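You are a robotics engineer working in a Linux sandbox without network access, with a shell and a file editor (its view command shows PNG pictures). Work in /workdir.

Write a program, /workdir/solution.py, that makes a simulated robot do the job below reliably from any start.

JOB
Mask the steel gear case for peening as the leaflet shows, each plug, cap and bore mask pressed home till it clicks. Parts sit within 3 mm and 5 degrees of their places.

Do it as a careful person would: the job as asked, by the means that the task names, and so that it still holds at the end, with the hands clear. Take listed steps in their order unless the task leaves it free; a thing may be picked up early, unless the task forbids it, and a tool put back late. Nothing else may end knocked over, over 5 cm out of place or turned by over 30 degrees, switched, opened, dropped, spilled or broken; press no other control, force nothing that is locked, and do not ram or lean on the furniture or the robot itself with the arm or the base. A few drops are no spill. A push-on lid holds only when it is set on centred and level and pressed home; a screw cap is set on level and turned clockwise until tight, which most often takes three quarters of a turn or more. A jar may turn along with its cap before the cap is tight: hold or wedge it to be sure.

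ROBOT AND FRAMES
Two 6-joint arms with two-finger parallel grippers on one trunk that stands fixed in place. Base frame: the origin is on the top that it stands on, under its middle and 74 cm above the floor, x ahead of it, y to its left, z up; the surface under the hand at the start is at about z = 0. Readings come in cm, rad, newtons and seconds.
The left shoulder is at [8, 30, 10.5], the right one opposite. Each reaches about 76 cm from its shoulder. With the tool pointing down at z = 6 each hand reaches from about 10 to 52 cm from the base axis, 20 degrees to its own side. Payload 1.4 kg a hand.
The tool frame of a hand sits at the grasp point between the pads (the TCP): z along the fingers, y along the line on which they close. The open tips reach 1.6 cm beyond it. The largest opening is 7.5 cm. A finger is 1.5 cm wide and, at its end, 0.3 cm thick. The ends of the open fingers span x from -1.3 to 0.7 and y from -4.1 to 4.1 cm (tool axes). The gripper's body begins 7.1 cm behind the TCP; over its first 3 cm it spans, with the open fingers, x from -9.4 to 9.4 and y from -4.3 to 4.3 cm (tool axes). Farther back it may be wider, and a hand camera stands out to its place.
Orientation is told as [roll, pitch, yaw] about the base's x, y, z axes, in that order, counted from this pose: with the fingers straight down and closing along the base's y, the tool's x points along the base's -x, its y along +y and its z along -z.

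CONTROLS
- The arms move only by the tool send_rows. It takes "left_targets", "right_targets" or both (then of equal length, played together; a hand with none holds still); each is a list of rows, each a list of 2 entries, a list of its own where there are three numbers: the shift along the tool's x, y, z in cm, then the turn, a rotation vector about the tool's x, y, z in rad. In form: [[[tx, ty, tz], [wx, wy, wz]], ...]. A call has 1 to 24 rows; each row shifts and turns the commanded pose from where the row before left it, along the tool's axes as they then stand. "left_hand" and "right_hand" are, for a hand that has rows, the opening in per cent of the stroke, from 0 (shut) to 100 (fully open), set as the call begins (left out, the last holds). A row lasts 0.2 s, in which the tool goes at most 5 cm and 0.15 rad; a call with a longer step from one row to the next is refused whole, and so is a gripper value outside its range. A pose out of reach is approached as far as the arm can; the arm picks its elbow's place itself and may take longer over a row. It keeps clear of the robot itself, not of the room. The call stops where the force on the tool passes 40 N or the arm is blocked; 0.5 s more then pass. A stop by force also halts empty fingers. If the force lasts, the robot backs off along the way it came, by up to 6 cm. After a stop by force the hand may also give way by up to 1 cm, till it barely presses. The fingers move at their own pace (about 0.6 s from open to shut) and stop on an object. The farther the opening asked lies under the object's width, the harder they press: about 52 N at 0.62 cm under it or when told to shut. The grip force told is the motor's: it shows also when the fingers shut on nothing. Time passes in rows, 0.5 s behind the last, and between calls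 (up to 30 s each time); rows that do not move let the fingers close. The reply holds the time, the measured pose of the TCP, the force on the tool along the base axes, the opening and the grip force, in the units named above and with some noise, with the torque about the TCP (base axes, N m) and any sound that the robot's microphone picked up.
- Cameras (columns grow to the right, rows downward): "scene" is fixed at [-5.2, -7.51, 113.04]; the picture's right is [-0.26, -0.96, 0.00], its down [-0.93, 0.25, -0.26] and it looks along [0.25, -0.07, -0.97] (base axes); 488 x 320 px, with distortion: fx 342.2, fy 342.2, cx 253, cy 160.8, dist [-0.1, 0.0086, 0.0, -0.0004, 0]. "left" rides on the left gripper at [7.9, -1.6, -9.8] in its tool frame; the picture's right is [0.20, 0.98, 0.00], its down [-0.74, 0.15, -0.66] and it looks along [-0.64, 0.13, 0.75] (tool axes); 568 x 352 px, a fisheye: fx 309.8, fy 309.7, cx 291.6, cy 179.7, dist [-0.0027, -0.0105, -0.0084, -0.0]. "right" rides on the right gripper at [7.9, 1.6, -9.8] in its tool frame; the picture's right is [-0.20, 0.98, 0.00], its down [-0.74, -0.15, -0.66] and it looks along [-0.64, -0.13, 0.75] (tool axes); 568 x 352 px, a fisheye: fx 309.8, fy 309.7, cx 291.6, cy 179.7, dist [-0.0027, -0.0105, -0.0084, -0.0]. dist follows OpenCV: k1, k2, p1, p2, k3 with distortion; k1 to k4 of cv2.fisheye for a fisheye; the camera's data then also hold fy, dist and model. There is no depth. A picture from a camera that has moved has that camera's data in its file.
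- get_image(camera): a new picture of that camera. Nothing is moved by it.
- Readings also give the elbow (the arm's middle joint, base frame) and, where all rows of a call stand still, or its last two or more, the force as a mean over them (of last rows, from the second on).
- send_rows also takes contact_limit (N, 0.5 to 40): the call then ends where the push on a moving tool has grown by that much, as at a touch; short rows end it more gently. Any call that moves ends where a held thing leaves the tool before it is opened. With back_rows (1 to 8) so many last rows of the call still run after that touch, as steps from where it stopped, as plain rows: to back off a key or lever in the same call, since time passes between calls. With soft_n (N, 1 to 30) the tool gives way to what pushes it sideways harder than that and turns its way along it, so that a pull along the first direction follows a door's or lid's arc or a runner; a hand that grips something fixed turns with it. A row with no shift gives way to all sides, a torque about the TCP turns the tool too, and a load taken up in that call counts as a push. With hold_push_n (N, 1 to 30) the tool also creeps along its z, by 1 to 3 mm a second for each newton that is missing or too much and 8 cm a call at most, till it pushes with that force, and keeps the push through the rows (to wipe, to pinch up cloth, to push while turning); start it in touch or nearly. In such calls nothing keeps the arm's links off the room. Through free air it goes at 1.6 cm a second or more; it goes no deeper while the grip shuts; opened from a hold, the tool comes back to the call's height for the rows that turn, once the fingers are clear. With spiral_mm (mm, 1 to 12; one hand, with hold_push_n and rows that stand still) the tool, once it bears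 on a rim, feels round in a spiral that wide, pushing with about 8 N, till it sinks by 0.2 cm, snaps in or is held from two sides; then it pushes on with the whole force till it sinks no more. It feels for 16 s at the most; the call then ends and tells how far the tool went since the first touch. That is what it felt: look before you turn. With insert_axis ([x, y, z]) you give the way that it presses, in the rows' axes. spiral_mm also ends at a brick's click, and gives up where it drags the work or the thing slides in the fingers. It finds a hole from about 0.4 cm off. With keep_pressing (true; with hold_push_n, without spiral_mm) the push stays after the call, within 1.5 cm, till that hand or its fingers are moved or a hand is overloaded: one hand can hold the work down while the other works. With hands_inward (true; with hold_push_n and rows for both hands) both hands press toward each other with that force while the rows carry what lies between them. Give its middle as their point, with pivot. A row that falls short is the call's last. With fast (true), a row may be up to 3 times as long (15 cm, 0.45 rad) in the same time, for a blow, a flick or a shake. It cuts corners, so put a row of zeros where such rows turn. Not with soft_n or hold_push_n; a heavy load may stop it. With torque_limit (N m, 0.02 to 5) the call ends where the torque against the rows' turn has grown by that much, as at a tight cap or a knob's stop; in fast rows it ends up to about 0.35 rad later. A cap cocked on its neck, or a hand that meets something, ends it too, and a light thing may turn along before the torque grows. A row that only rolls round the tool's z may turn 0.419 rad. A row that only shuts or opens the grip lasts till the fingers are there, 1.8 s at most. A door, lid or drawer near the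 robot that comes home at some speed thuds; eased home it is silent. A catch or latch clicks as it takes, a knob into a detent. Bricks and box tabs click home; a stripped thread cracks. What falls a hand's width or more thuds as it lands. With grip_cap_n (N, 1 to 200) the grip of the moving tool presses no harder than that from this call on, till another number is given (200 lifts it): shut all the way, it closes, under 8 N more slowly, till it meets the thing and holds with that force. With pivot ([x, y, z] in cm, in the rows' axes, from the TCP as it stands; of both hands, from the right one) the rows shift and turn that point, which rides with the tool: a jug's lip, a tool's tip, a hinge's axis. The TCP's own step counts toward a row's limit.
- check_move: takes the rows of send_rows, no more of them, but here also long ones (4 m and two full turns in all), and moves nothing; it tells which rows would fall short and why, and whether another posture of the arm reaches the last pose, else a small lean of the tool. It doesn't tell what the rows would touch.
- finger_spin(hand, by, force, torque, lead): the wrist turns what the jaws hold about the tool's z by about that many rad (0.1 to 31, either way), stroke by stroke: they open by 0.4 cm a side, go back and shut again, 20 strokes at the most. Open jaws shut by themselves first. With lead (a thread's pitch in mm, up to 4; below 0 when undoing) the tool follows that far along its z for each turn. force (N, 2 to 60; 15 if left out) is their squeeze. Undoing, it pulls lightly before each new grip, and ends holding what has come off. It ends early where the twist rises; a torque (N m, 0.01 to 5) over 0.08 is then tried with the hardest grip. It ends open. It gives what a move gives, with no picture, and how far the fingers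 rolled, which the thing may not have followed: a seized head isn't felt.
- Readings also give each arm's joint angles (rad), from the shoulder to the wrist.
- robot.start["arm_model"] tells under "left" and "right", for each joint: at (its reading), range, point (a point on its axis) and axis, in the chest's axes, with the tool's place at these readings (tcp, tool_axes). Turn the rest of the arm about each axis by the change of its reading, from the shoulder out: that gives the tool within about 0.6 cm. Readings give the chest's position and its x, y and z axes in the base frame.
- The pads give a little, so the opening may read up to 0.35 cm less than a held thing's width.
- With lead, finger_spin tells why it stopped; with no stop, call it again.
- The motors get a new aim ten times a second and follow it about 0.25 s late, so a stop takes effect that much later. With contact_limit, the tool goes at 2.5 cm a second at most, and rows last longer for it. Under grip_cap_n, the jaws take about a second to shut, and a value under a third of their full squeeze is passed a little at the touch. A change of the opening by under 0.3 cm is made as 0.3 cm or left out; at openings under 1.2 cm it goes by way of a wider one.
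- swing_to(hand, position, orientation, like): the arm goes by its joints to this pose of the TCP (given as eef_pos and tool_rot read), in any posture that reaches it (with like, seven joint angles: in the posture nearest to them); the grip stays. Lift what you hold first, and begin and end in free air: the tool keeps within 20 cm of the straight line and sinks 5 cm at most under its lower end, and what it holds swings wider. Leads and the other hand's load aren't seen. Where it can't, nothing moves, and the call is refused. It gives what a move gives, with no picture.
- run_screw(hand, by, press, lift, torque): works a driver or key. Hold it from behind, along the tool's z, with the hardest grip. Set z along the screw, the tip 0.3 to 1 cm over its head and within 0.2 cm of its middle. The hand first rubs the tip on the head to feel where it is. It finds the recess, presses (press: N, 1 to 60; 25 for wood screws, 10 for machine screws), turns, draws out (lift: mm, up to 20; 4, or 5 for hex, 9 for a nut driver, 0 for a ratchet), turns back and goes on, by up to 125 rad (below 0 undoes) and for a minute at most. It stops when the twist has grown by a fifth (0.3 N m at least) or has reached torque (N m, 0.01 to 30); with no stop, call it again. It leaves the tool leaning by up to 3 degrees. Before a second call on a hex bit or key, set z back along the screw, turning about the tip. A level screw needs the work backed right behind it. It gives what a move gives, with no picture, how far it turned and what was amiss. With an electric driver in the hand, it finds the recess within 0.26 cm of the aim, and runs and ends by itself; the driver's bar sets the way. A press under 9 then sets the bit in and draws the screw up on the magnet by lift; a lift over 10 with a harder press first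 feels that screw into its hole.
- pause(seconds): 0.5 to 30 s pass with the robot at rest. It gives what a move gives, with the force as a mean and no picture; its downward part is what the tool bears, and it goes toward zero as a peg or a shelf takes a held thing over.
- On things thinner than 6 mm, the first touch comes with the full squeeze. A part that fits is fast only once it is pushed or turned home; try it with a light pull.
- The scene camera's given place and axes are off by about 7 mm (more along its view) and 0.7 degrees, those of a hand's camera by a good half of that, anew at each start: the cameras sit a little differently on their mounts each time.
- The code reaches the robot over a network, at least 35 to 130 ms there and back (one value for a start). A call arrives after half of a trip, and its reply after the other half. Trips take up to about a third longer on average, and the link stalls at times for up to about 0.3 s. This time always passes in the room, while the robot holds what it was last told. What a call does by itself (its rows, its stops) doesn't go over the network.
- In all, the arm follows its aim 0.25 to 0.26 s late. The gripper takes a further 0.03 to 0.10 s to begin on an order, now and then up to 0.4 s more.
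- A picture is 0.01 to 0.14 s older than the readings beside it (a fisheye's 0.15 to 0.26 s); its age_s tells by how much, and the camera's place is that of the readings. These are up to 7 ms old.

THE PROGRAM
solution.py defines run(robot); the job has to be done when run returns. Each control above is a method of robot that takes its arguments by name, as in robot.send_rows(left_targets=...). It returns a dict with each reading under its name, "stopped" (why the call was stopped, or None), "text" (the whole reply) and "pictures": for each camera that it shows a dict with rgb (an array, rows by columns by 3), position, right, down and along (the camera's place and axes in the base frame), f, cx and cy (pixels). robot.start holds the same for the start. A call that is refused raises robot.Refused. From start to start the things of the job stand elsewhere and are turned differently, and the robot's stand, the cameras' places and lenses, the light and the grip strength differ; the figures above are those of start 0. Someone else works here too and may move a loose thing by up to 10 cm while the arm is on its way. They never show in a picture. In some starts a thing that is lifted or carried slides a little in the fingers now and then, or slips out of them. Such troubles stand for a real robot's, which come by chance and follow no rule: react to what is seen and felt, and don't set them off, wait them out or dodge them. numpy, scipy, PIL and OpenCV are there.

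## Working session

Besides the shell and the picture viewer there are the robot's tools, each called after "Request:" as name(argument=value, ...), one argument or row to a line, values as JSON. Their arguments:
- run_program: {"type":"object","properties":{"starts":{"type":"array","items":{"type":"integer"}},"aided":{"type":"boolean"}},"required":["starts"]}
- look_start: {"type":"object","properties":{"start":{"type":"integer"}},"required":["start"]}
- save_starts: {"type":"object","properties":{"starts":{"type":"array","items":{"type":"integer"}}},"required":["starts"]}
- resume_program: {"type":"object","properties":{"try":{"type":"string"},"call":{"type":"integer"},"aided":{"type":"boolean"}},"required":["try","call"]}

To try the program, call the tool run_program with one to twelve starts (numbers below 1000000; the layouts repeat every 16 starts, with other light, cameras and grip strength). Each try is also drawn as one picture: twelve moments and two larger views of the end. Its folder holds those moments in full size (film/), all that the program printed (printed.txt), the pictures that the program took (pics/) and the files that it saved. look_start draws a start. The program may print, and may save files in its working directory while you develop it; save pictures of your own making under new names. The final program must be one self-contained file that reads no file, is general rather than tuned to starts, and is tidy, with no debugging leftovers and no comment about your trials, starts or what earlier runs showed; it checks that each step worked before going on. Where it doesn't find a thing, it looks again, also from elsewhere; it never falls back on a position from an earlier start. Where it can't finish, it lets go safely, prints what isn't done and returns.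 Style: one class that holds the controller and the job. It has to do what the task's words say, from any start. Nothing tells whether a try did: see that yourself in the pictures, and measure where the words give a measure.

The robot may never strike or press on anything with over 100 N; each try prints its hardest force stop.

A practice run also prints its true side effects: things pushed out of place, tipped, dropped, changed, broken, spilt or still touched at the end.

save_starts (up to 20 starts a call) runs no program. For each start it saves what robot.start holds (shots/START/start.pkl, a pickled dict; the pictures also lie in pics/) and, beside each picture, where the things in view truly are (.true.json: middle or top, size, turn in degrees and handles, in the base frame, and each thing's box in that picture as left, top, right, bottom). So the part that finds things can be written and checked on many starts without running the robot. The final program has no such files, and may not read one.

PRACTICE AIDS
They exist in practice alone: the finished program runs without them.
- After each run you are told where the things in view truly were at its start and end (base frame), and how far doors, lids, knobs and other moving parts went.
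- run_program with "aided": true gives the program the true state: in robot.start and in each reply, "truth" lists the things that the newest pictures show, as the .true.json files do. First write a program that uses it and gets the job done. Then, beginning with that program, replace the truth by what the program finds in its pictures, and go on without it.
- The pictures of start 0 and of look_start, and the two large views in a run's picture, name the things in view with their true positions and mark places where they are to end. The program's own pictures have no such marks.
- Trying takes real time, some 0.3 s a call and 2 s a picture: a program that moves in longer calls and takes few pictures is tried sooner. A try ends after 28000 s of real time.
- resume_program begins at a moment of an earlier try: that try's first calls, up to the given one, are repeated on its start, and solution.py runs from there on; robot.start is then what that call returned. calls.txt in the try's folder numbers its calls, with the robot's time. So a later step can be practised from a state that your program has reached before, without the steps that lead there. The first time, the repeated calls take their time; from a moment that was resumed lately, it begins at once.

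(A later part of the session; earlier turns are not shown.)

Request:
run_program(
  starts=[16,18,19,22,26,27,29,31],
)

```text
start 16: the program ran to its end; ended at 612 s after 1540 calls; force stops 0; side effects: none; picture: runs/016_start16/film.png
truly, at the start (base frame, cm): large bore mask middle [20.2, 15.2, 1.7], turned 52.0 degrees; small bore mask middle [19.4, -69.8, 1.7], turned 122.0 degrees; red masking plug middle [29.0, 7.9, 0.7], turned -28.0 degrees; red masking plug middle [16.4, -19.9, 0.7], turned -170.0 degrees; red masking plug middle [34.7, -70.1, 0.7], turned -59.0 degrees; red masking plug middle [29.1, -68.5, 0.7], turned 136.0 degrees; yellow masking plug middle [42.0, 9.7, 1.0], turned 150.0 degrees; yellow masking plug middle [48.5, -5.5, 1.0], turned -69.0 degrees; yellow masking plug middle [49.6, -62.6, 1.0], turned 26.0 degrees; yellow masking plug middle [46.0, -55.3, 1.0], turned -66.0 degrees; blue masking cap middle [37.5, -1.1, 2.3], turned 14.0 degrees; blue masking cap middle [39.4, 15.1, 0.7], turned 53.0 degrees; blue masking cap middle [25.7, -60.0, 0.7], turned -14.0 degrees; blue masking cap middle [17.9, -29.1, 0.7], turned 133.0 degrees; white masking cap middle [31.2, 22.2, 0.9], turned 157.0 degrees; white masking cap middle [33.2, -61.8, 0.9], turned -83.0 degrees
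truly, at the end (base frame, cm): large bore mask middle [32.5, -21.5, 3.8], turned -87.0 degrees; small bore mask middle [32.5, -31.4, 3.8], turned -89.0 degrees; red masking plug middle [29.0, 7.9, 0.7], turned -28.0 degrees; red masking plug middle [38.9, -19.4, 3.4], turned -1.0 degrees; red masking plug middle [6.7, -47.2, 0.7], turned -110.0 degrees; yellow masking plug middle [42.0, 9.7, 1.0], turned 150.0 degrees; yellow masking plug middle [48.5, -5.5, 1.0], turned -69.0 degrees; yellow masking plug middle [49.6, -62.6, 1.0], turned 26.0 degrees; yellow masking plug middle [46.0, -55.3, 1.0], turned -66.0 degrees; blue masking cap middle [37.5, -1.1, 2.3], turned 14.0 degrees; blue masking cap middle [39.4, 15.1, 0.7], turned 53.0 degrees; blue masking cap middle [25.7, -60.0, 0.7], turned -14.0 degrees; blue masking cap middle [17.9, -29.1, 0.7], turned 133.0 degrees; white masking cap middle [31.2, 22.2, 0.9], turned 157.0 degrees; mask holder middle [31.5, -51.5, 1.2], turned -90.0 degrees; steel gear case middle [32.5, -26.0, 2.5], turned -90.0 degrees
Not fitted: red plug, red plug, red plug, red plug, red plug, yellow plug, yellow plug, yellow plug, yellow plug, blue cap, blue cap, blue cap, blue cap, white cap, white cap.

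start 18: the program ran to its end; ended at 2341 s after 3058 calls; force stops 0; side effects: none; picture: runs/016_start18/film.png
truly, at the start (base frame, cm): large bore mask middle [19.1, 16.9, 1.7], turned -131.0 degrees; small bore mask middle [31.0, -64.5, 1.7], turned 90.0 degrees; red masking plug middle [44.5, -25.8, 0.7], turned -24.0 degrees; red masking plug middle [31.7, 14.9, 0.7], turned 140.0 degrees; red masking plug middle [21.4, -13.7, 0.8], turned -89.0 degrees; red masking plug middle [52.8, -61.2, 0.7], turned -61.0 degrees; red masking plug middle [21.3, -52.3, 0.7], turned -122.0 degrees; yellow masking plug middle [36.1, -7.8, 1.0], turned -131.0 degrees; yellow masking plug middle [11.1, -4.2, 1.0], turned 71.0 degrees; yellow masking plug middle [33.2, -71.6, 1.0], turned 61.0 degrees; yellow masking plug middle [43.6, -66.8, 1.0], turned -49.0 degrees; blue masking cap middle [41.8, 6.1, 0.7], turned 79.0 degrees; blue masking cap middle [42.1, -9.1, 0.7], turned 133.0 degrees; blue masking cap middle [43.8, -47.0, 0.7], turned -65.0 degrees; blue masking cap middle [29.9, -45.0, 1.4], turned 74.0 degrees; white masking cap middle [40.7, 11.9, 0.9], turned -22.0 degrees
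truly, at the end (base frame, cm): large bore mask middle [32.5, -21.5, 3.8], turned -102.0 degrees; small bore mask middle [32.5, -31.4, 3.8], turned -140.0 degrees; red masking plug middle [26.1, -19.4, 3.4], turned 13.0 degrees; red masking plug middle [26.1, -32.6, 3.4], turned 75.0 degrees; red masking plug middle [38.9, -19.4, 3.4], turned -117.0 degrees; red masking plug middle [26.1, -28.2, 3.4], turned 135.0 degrees; red masking plug middle [38.9, -23.8, 3.4], turned 75.0 degrees; red masking plug middle [38.9, -32.6, 3.4], turned -72.0 degrees; yellow masking plug middle [34.6, -14.4, 3.4], turned 75.0 degrees; yellow masking plug middle [26.1, -23.8, 3.4], turned 76.0 degrees; yellow masking plug middle [38.9, -28.2, 3.4], turned 77.0 degrees; yellow masking plug middle [30.4, -37.6, 3.4], turned 74.0 degrees; blue masking cap middle [26.1, -37.0, 4.3], turned 21.0 degrees; blue masking cap middle [16.1, -6.2, 0.6], turned -71.0 degrees; blue masking cap middle [13.5, 7.7, 0.6], turned 70.0 degrees; blue masking cap middle [38.9, -15.0, 4.3], turned -165.0 degrees
Trouble: lost sight of a large bore mask.
Trouble: lost sight of a large bore mask.
Trouble: the fingers do not get down to a red plug.
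Trouble: the right hand shut on nothing.
Trouble: the right hand shut on nothing.
Trouble: the fingers do not get down to a red plug.
Trouble: the fingers do not get down to a red plug.
Trouble: the right camera does not make out the red plug in the other hand.
Trouble: the fingers do not get down to a red plug.
Trouble: the left hand shut on nothing.
Trouble: a yellow plug shows differently in each picture.
Trouble: the fingers do not get down to a yellow plug.
Trouble: the fingers do not get down to a yellow plug.
Trouble: the fingers do not get down to a yellow plug.
Trouble: no yellow plug where one seemed to be.
Trouble: lost sight of a yellow plug.
Trouble: the fingers do not get down to a yellow plug.
Trouble: the fingers do not get down to a blue cap.
Trouble: the right camera does not make out the blue cap in the other hand.
Trouble: the right camera does not make out the blue cap in the other hand.
Trouble: the right camera does not make out the blue cap in the other hand.
Trouble: the right camera does not make out the blue cap in the other hand.
Trouble: the right camera does not make out the blue cap in the other hand.
Trouble: the right camera does not make out the blue cap in the other hand.
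Trouble: the right camera does not make out the blue cap in the other hand.
Trouble: the blue cap is held the wrong way round.
Trouble: the right camera does not make out the blue cap in the other hand.
Trouble: the right camera does not make out the blue cap in the other hand.
Not fitted: blue cap, blue cap, white cap, white cap.

start 19: the program ran to its end; ended at 899 s after 927 calls; force stops 0; side effects: none; picture: runs/016_start19/film.png
truly, at the start (base frame, cm): large bore mask middle [24.5, 15.0, 1.7], turned -6.0 degrees; small bore mask middle [38.5, -44.6, 1.7], turned -90.0 degrees; red masking plug middle [45.4, 8.3, 0.7], turned 92.0 degrees; red masking plug middle [42.5, 19.2, 0.7], turned 21.0 degrees; red masking plug middle [27.8, -64.4, 0.7], turned -84.0 degrees; red masking plug middle [34.7, -50.8, 0.7], turned 151.0 degrees; red masking plug middle [45.5, -51.9, 0.7], turned 142.0 degrees; yellow masking plug middle [43.3, -8.6, 1.0], turned 133.0 degrees; yellow masking plug middle [26.7, 23.0, 1.0], turned -160.0 degrees; yellow masking plug middle [16.3, -19.8, 1.0], turned 76.0 degrees; yellow masking plug middle [46.6, -65.3, 1.0], turned -9.0 degrees; blue masking cap middle [35.2, -9.2, 0.6], turned 179.0 degrees; blue masking cap middle [43.3, 0.9, 0.7], turned -13.0 degrees; blue masking cap middle [16.7, -52.3, 0.6], turned 175.0 degrees; blue masking cap middle [44.3, -24.0, 0.7], turned -141.0 degrees; white masking cap middle [20.0, 4.8, 0.9], turned -54.0 degrees
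truly, at the end (base frame, cm): large bore mask middle [32.5, -21.5, 3.8], turned -99.0 degrees; small bore mask middle [32.5, -31.4, 3.8], turned -140.0 degrees; red masking plug middle [14.1, -28.5, 0.8], turned -71.0 degrees; red masking plug middle [38.9, -23.8, 3.4], turned -103.0 degrees; red masking plug middle [26.1, -32.6, 3.4], turned 75.0 degrees; red masking plug middle [38.9, -32.6, 3.4], turned 103.0 degrees; red masking plug middle [38.9, -19.4, 3.4], turned -166.0 degrees; red masking plug middle [26.1, -28.2, 3.4], turned 76.0 degrees; yellow masking plug middle [43.3, -8.6, 1.0], turned 133.0 degrees; yellow masking plug middle [26.7, 23.0, 1.0], turned -160.0 degrees; yellow masking plug middle [16.3, -19.8, 1.0], turned 76.0 degrees; yellow masking plug middle [46.6, -65.3, 1.0], turned -9.0 degrees; blue masking cap middle [35.2, -9.2, 0.6], turned 179.0 degrees; blue masking cap middle [43.3, 0.9, 0.7], turned -13.0 degrees; blue masking cap middle [16.7, -52.3, 0.6], turned 175.0 degrees; blue masking cap middle [44.3, -24.0, 0.7], turned -141.0 degrees
Trouble: no way to take a red plug.
Trouble: no red plug where one seemed to be.
Trouble: no red plug where one seemed to be.
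Trouble: no red plug where one seemed to be.
Trouble: no red plug where one seemed to be.
Trouble: no way to take a red plug.
Trouble: no way to take a red plug.
Trouble: no way to take a red plug.
Trouble: no way to take a red plug.
Trouble: no way to take a red plug.
Trouble: no way to take a red plug.
Trouble: no way to take a red plug.
Trouble: no way to take a red plug.
Trouble: no way to take a red plug.
Trouble: no way to take a red plug.
Trouble: no way to take a red plug.
Trouble: no way to take a red plug.
Trouble: no way to take a red plug.
Trouble: no way to take a red plug.
Trouble: no way to take a red plug.
Trouble: no way to take a red plug.
Trouble: no way to take a red plug.
Trouble: no way to take a red plug.
Trouble: the right arm did not get through: None.
Trouble: no way to take a red plug.
Trouble: no way to take a red plug.
Trouble: no way to take a red plug.
Trouble: no way to take a red plug.
Trouble: no way to take a red plug.
Trouble: no way to take a red plug.
Trouble: no way to take a red plug.
Not fitted: red plug, yellow plug, yellow plug, yellow plug, yellow plug, blue cap, blue cap, blue cap, blue cap, white cap, white cap.

start 22: the program ran to its end; ended at 2355 s after 1790 calls; force stops 8, the hardest at 42 N; side effects: none; picture: runs/016_start22/film.png
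truly, at the start (base frame, cm): large bore mask middle [45.9, -5.0, 1.7], turned -51.0 degrees; small bore mask middle [22.8, -67.0, 1.7], turned -125.0 degrees; red masking plug middle [27.6, 12.0, 0.7], turned 154.0 degrees; red masking plug middle [6.6, -6.0, 0.7], turned 115.0 degrees; red masking plug middle [34.8, 12.8, 0.7], turned 19.0 degrees; red masking plug middle [37.4, -52.5, 0.7], turned 39.0 degrees; red masking plug middle [40.8, -42.9, 0.7], turned -48.0 degrees; yellow masking plug middle [8.1, -0.3, 1.0], turned -45.0 degrees; yellow masking plug middle [18.0, 21.1, 1.0], turned -74.0 degrees; yellow masking plug middle [11.8, -21.8, 1.0], turned -31.0 degrees; yellow masking plug middle [43.6, -62.5, 1.0], turned -31.0 degrees; blue masking cap middle [23.0, -9.3, 0.6], turned -144.0 degrees; blue masking cap middle [15.3, -16.3, 0.7], turned 112.0 degrees; blue masking cap middle [38.5, -47.6, 0.7], turned 124.0 degrees; blue masking cap middle [16.3, -59.6, 0.7], turned -62.0 degrees; white masking cap middle [32.4, -9.2, 0.7], turned -41.0 degrees
truly, at the end (base frame, cm): large bore mask middle [27.5, -21.5, 3.8], turned -79.0 degrees; small bore mask middle [27.5, -31.4, 3.8], turned -16.0 degrees; red masking plug middle [33.9, -19.4, 3.4], turned -4.0 degrees; red masking plug middle [21.1, -28.2, 3.4], turned 125.0 degrees; red masking plug middle [33.9, -23.8, 3.4], turned 17.0 degrees; red masking plug middle [33.9, -32.6, 3.4], turned -44.0 degrees; red masking plug middle [21.1, -19.4, 3.4], turned 76.0 degrees; red masking plug middle [21.1, -32.6, 3.4], turned -65.0 degrees; yellow masking plug middle [25.4, -37.6, 3.4], turned -59.0 degrees; yellow masking plug middle [21.1, -23.8, 3.4], turned -156.0 degrees; yellow masking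 plug middle [29.6, -14.4, 3.4], turned -134.0 degrees; yellow masking plug middle [33.9, -28.2, 3.4], turned 95.0 degrees; blue masking cap middle [21.1, -37.0, 4.3], turned 87.0 degrees; blue masking cap middle [33.9, -15.0, 4.3], turned 19.0 degrees; blue masking cap middle [33.9, -37.0, 4.3], turned 107.0 degrees; white masking cap middle [29.6, -37.6, 3.9], turned 86.0 degrees
 held thing left the tool; the commanded pose is now the measured one.
Trouble: the yellow plug slipped out of the left hand.
Trouble: the left arm did not get through: stopped (left hand): the held thing left the tool; the commanded pose is now the measured one.
Trouble: the yellow plug slipped out of the left hand.
Trouble: no yellow plug where one seemed to be.
Trouble: the left arm did not get through: stopped (left hand): the held thing left the tool; the commanded pose is now the measured one.
Trouble: the yellow plug slipped out of the left hand.
Trouble: the fingers do not get down to a white cap.
Trouble: no way to take a white cap.
Trouble: no way to take a white cap.
Trouble: no white cap where one seemed to be.
Trouble: no white cap where one seemed to be.
Trouble: the fingers do not get down to a white cap.
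Trouble: no way to take a white cap.
Trouble: no white cap where one seemed to be.
Trouble: no white cap where one seemed to be.
Trouble: no white cap where one seemed to be.
Trouble: the fingers do not get down to a white cap.
Trouble: no way to take a white cap.
Trouble: the fingers do not get down to a white cap.
Trouble: no way to take a white cap.
Trouble: the fingers do not get down to a white cap.
Trouble: no way to take a white cap.
Trouble: the fingers do not get down to a white cap.
Trouble: no way to take a white cap.
Trouble: no way to take a white cap.
Trouble: no way to take a white cap.
Trouble: no way to take a white cap.
Trouble: no way to take a white cap.
Trouble: no way to take a white cap.
Trouble: no way to take a white cap.
Trouble: no way to take a white cap.
Trouble: no way to take a white cap.
Trouble: no way to take a white cap.
Trouble: no way to take a white cap.
Trouble: no way to take a white cap.
Trouble: no way to take a white cap.
Trouble: no way to take a white cap.
Trouble: no way to take a white cap.
Trouble: no way to take a white cap.
Trouble: no way to take a white cap.
Trouble: no way to take a white cap.
Trouble: no way to take a white cap.
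Trouble: no way to take a white cap.
Trouble: no way to take a white cap.
Trouble: no way to take a white cap.
Trouble: no way to take a white cap.
Trouble: no way to take a white cap.
Trouble: no way to take a white cap.
Trouble: no way to take a white cap.
Trouble: no way to take a white cap.
Trouble: no way to take a white cap.
Trouble: no way to take a white cap.
Trouble: no way to take a white cap.
Trouble: no way to take a white cap.
Not fitted: white cap.

start 26: the program ran to its end; ended at 2434 s after 1617 calls; force stops 14, the hardest at 43 N; side effects: none; picture: runs/016_start26/film.png
truly, at the start (base frame, cm): large bore mask middle [35.0, 49.8, 1.7], turned 68.0 degrees; small bore mask middle [7.7, -9.5, 1.7], turned -92.0 degrees; red masking plug middle [41.6, 23.9, 0.7], turned 118.0 degrees; red masking plug middle [50.1, 29.3, 0.7], turned -133.0 degrees; red masking plug middle [43.8, -17.0, 0.7], turned -76.0 degrees; red masking plug middle [39.0, -30.6, 0.7], turned -154.0 degrees; red masking plug middle [19.4, 10.0, 0.7], turned 159.0 degrees; yellow masking plug middle [31.4, 40.4, 1.0], turned -138.0 degrees; yellow masking plug middle [13.3, 8.3, 1.0], turned -149.0 degrees; yellow masking plug middle [14.2, -23.4, 1.0], turned -79.0 degrees; yellow masking plug middle [43.7, -27.1, 1.0], turned 130.0 degrees; blue masking cap middle [42.7, 32.5, 0.7], turned -171.0 degrees; blue masking cap middle [22.8, 31.2, 0.7], turned -50.0 degrees; blue masking cap middle [30.2, -34.1, 0.7], turned 31.0 degrees; blue masking cap middle [34.3, -35.8, 0.7], turned -165.0 degrees; white masking cap middle [37.8, 26.8, 2.5], turned -180.0 degrees
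truly, at the end (base frame, cm): large bore mask middle [32.5, 8.5, 3.8], turned 137.0 degrees; small bore mask middle [32.5, -1.4, 3.8], turned -133.0 degrees; red masking plug middle [26.1, 10.6, 3.4], turned 105.0 degrees; red masking plug middle [26.1, -2.6, 3.4], turned -109.0 degrees; red masking plug middle [38.9, -2.6, 3.4], turned 120.0 degrees; red masking plug middle [38.9, 6.2, 3.4], turned -103.0 degrees; red masking plug middle [38.9, 10.6, 3.4], turned 144.0 degrees; red masking plug middle [26.1, 1.8, 3.4], turned 77.0 degrees; yellow masking plug middle [38.9, 1.8, 3.4], turned 158.0 degrees; yellow masking plug middle [26.1, 6.2, 3.4], turned 74.0 degrees; yellow masking plug middle [30.4, -7.6, 3.4], turned -35.0 degrees; yellow masking plug middle [34.6, 15.6, 3.4], turned 126.0 degrees; blue masking cap middle [26.1, -7.0, 4.3], turned 114.0 degrees; blue masking cap middle [38.9, -7.0, 4.3], turned 106.0 degrees; blue masking cap middle [26.1, 15.0, 4.3], turned 112.0 degrees; blue masking cap middle [38.9, 15.0, 4.3], turned 129.0 degrees
Trouble: the left hand does not hold the red plug by its head.
Trouble: the right hand does not hold the red plug by its head.
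Trouble: the right hand shut on nothing.
Trouble: the white cap does not go into its seat.
Trouble: the white cap does not go into its seat.
The case is masked.

start 27: the program ran to its end; ended at 2567 s after 1727 calls; force stops 0; side effects: none; picture: runs/016_start27/film.png
truly, at the start (base frame, cm): large bore mask middle [11.3, 48.0, 1.7], turned -39.0 degrees; small bore mask middle [11.1, -12.7, 1.7], turned 114.0 degrees; red masking plug middle [43.9, 24.5, 0.7], turned 28.0 degrees; red masking plug middle [16.8, 29.5, 0.7], turned 107.0 degrees; red masking plug middle [29.9, 55.4, 0.7], turned 153.0 degrees; red masking plug middle [16.8, -1.8, 0.7], turned 171.0 degrees; red masking plug middle [44.8, -15.3, 0.7], turned -119.0 degrees; red masking plug middle [49.6, -1.8, 0.7], turned 31.0 degrees; yellow masking plug middle [47.8, 17.7, 1.0], turned 76.0 degrees; yellow masking plug middle [49.0, 43.8, 1.0], turned 122.0 degrees; yellow masking plug middle [12.4, 5.7, 1.0], turned -102.0 degrees; yellow masking plug middle [48.4, 5.5, 1.0], turned 44.0 degrees; blue masking cap middle [17.9, 18.7, 0.7], turned 138.0 degrees; blue masking cap middle [34.3, 31.3, 0.6], turned -89.0 degrees; blue masking cap middle [39.2, -24.8, 0.7], turned -34.0 degrees; blue masking cap middle [37.8, -28.7, 0.7], turned 129.0 degrees
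truly, at the end (base frame, cm): large bore mask middle [32.5, 18.5, 3.8], turned 160.0 degrees; small bore mask middle [32.5, 8.6, 3.8], turned 154.0 degrees; red masking plug middle [26.1, 7.4, 3.4], turned 83.0 degrees; red masking plug middle [38.9, 7.4, 3.4], turned -114.0 degrees; red masking plug middle [26.1, 20.6, 3.4], turned -95.0 degrees; red masking plug middle [26.1, 11.8, 3.4], turned 134.0 degrees; red masking plug middle [38.9, 16.2, 3.4], turned 163.0 degrees; red masking plug middle [38.9, 20.6, 3.4], turned 167.0 degrees; yellow masking plug middle [30.4, 2.4, 3.4], turned -105.0 degrees; yellow masking plug middle [26.1, 16.2, 3.4], turned -106.0 degrees; yellow masking plug middle [38.9, 11.8, 3.4], turned -51.0 degrees; yellow masking plug middle [34.6, 25.6, 3.4], turned 15.0 degrees; blue masking cap middle [38.9, 25.0, 4.3], turned -111.0 degrees; blue masking cap middle [26.1, 3.0, 4.3], turned 166.0 degrees; blue masking cap middle [26.1, 25.0, 4.3], turned -69.0 degrees; blue masking cap middle [38.9, 3.0, 4.5], turned -64.0 degrees
Trouble: the large bore mask does not lie in the fingers as it should.
Trouble: the left camera does not make out the red plug in the other hand.
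Trouble: the left hand does not hold the red plug by its head.
Trouble: the left hand does not hold the red plug by its head.
Trouble: the left hand does not hold the red plug by its head.
Trouble: the left hand does not hold the yellow plug by its head.
Trouble: the left arm did not get through: stopped (left hand): the held thing left the tool; the commanded pose is now the measured one.
Trouble: the yellow plug slipped out of the left hand.
Trouble: no yellow plug where one seemed to be.
Trouble: the left hand does not hold the yellow plug by its head.
Trouble: the fingers do not get down to a blue cap.
Trouble: the fingers do not get down to a blue cap.
Trouble: the fingers do not get down to a blue cap.
Trouble: the fingers do not get down to a blue cap.
Trouble: the fingers do not get down to a blue cap.
Trouble: no white cap where one seemed to be.
The case is masked.

start 29: the program ran to its end; ended at 2050 s after 3033 calls; force stops 1, the hardest at 40 N; side effects: none; picture: runs/016_start29/film.png
truly, at the start (base frame, cm): large bore mask middle [40.4, 4.2, 1.7], turned -98.0 degrees; small bore mask middle [37.7, -62.5, 1.7], turned 167.0 degrees; red masking plug middle [37.2, 25.5, 0.8], turned 63.0 degrees; red masking plug middle [37.9, 18.6, 0.7], turned -16.0 degrees; red masking plug middle [17.6, -12.3, 0.7], turned 112.0 degrees; red masking plug middle [52.1, -40.4, 0.7], turned -129.0 degrees; red masking plug middle [45.3, -43.2, 0.7], turned 7.0 degrees; red masking plug middle [20.4, -19.8, 0.7], turned -89.0 degrees; yellow masking plug middle [46.3, 16.0, 1.0], turned -55.0 degrees; yellow masking plug middle [31.8, 8.2, 1.0], turned 170.0 degrees; yellow masking plug middle [14.0, -34.2, 1.0], turned -87.0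 degrees; yellow masking plug middle [18.1, -40.3, 1.0], turned -138.0 degrees; blue masking cap middle [21.1, 13.7, 2.3], turned -143.0 degrees; blue masking cap middle [28.9, 25.0, 0.7], turned -10.0 degrees; blue masking cap middle [40.0, -54.2, 0.7], turned -103.0 degrees; blue masking cap middle [38.7, -47.0, 0.6], turned -2.0 degrees
truly, at the end (base frame, cm): large bore mask middle [32.5, -11.5, 3.8], turned -126.0 degrees; small bore mask middle [32.5, -21.4, 3.8], turned -133.0 degrees; red masking plug middle [26.1, -18.2, 3.4], turned 104.0 degrees; red masking plug middle [38.9, -22.6, 3.4], turned 103.0 degrees; red masking plug middle [26.1, -22.6, 3.4], turned 106.0 degrees; red masking plug middle [38.9, -9.4, 3.4], turned 46.0 degrees; yellow masking plug middle [30.4, -27.6, 3.4], turned 75.0 degrees; yellow masking plug middle [38.9, -18.2, 3.4], turned 142.0 degrees; yellow masking plug middle [26.1, -13.8, 3.4], turned 77.0 degrees; yellow masking plug middle [34.6, -4.4, 3.4], turned -126.0 degrees; blue masking cap middle [21.1, 13.7, 2.3], turned -143.0 degrees; blue masking cap middle [26.1, -27.0, 4.3], turned 54.0 degrees; blue masking cap middle [14.8, -6.2, 0.6], turned 106.0 degrees; white masking cap middle [16.9, 12.0, 2.5], turned 20.0 degrees; white masking cap middle [20.4, -53.2, 0.9], turned 98.0 degrees; mask holder middle [31.5, -41.4, 1.2], turned -89.0 degrees
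Trouble: the large bore mask does not lie in the fingers as it should.
Trouble: the right hand does not hold the red plug by its head.
Trouble: the right hand does not hold the red plug by its head.
Trouble: the right hand does not hold the red plug by its head.
Trouble: the right hand does not hold the red plug by its head.
Trouble: the left hand shut on nothing.
Not fitted: blue cap, blue cap, white cap, white cap.

start 31: the program ran to its end; ended at 417 s after 3411 calls; force stops 0; side effects: none; picture: runs/016_start31/film.png
truly, at the start (base frame, cm): large bore mask middle [26.2, 24.1, 1.7], turned -130.0 degrees; small bore mask middle [21.2, -67.1, 1.7], turned 77.0 degrees; red masking plug middle [45.5, -22.6, 0.7], turned -117.0 degrees; red masking plug middle [12.4, -16.2, 0.7], turned -139.0 degrees; red masking plug middle [43.8, -5.0, 0.7], turned 115.0 degrees; red masking plug middle [18.8, -56.9, 0.8], turned 22.0 degrees; red masking plug middle [30.2, -56.4, 0.7], turned -135.0 degrees; red masking plug middle [47.7, -38.4, 0.7], turned -57.0 degrees; yellow masking plug middle [44.4, 7.3, 1.0], turned -20.0 degrees; yellow masking plug middle [8.0, 4.6, 1.0], turned 136.0 degrees; yellow masking plug middle [19.0, -14.4, 1.0], turned 81.0 degrees; yellow masking plug middle [15.6, -34.1, 1.0], turned -141.0 degrees; blue masking cap middle [45.3, 0.9, 0.7], turned -30.0 degrees; blue masking cap middle [19.2, 5.5, 0.7], turned 115.0 degrees; blue masking cap middle [21.7, -43.0, 0.7], turned 18.0 degrees; blue masking cap middle [23.7, -57.2, 0.7], turned 90.0 degrees
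truly, at the end (base frame, cm): large bore mask middle [13.5, -4.0, 1.7], turned 139.0 degrees; small bore mask middle [21.2, -67.1, 1.7], turned 77.0 degrees; red masking plug middle [45.5, -22.6, 0.7], turned -117.0 degrees; red masking plug middle [12.4, -16.2, 0.7], turned -139.0 degrees; red masking plug middle [43.8, -5.0, 0.7], turned 115.0 degrees; red masking plug middle [18.8, -56.9, 0.8], turned 22.0 degrees; red masking plug middle [30.2, -56.4, 0.7], turned -135.0 degrees; red masking plug middle [47.7, -38.4, 0.7], turned -57.0 degrees; yellow masking plug middle [44.4, 7.3, 1.0], turned -20.0 degrees; yellow masking plug middle [8.0, 4.6, 1.0], turned 136.0 degrees; yellow masking plug middle [19.0, -14.4, 1.0], turned 81.0 degrees; yellow masking plug middle [15.6, -34.1, 1.0], turned -141.0 degrees; blue masking cap middle [45.3, 0.9, 0.7], turned -30.0 degrees; blue masking cap middle [19.2, 5.5, 0.7], turned 115.0 degrees; blue masking cap middle [21.7, -43.0, 0.7], turned 18.0 degrees; blue masking cap middle [23.7, -57.2, 0.7], turned 90.0 degrees
Not fitted: large bore mask, small bore mask, red plug, red plug, red plug, red plug, red plug, red plug, yellow plug, yellow plug, yellow plug, yellow plug, blue cap, blue cap, blue cap, blue cap, white cap, white cap.
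```

```bash
cd /workdir; ls; wc -l src/*; ls runs | tail -20
```

```text
aik.py
an2.py
base_exp.py
build.sh
cal1.py
cal2.py
cam.py
casefit.py
cm.py
cm2.py
cmdlog.py
col.py
core.py
dat.py
dev_tail.py
dims.py
dips.py
ed.py
exp_tail.py
findcase.py
fing.py
fing2.py
hard.py
hard2.py
kin.py
mk.sh
mock.py
mont.py
pics
plt.py
pr.py
pr2.py
prof.py
rep.py
runs
sag.py
seq.py
shots
solution.py
src
src_v1
src_v2
src_v3
start0
sz.py
t1.py
t2.py
t3.py
t4.py
t5.py
t6.py
t7.py
t8.py
tmp
tv.py
w1.py
w2.py
x1.py
x2.py
x3.py
x4.py
x5.py
z1.py
z2.py
z3.py
  158 src/a_geom.py
  102 src/b_things.py
  378 src/c_vision.py
  132 src/d_plan.py
 1064 src/e_job.py
 1834 total
010_start10
011_start0
011_start10
011_start3
011_start4
012_start0
012_start10
012_start3
012_start4
013_start0
014_start0
015_start0
016_start16
016_start18
016_start19
016_start22
016_start26
016_start27
016_start29
016_start31
```

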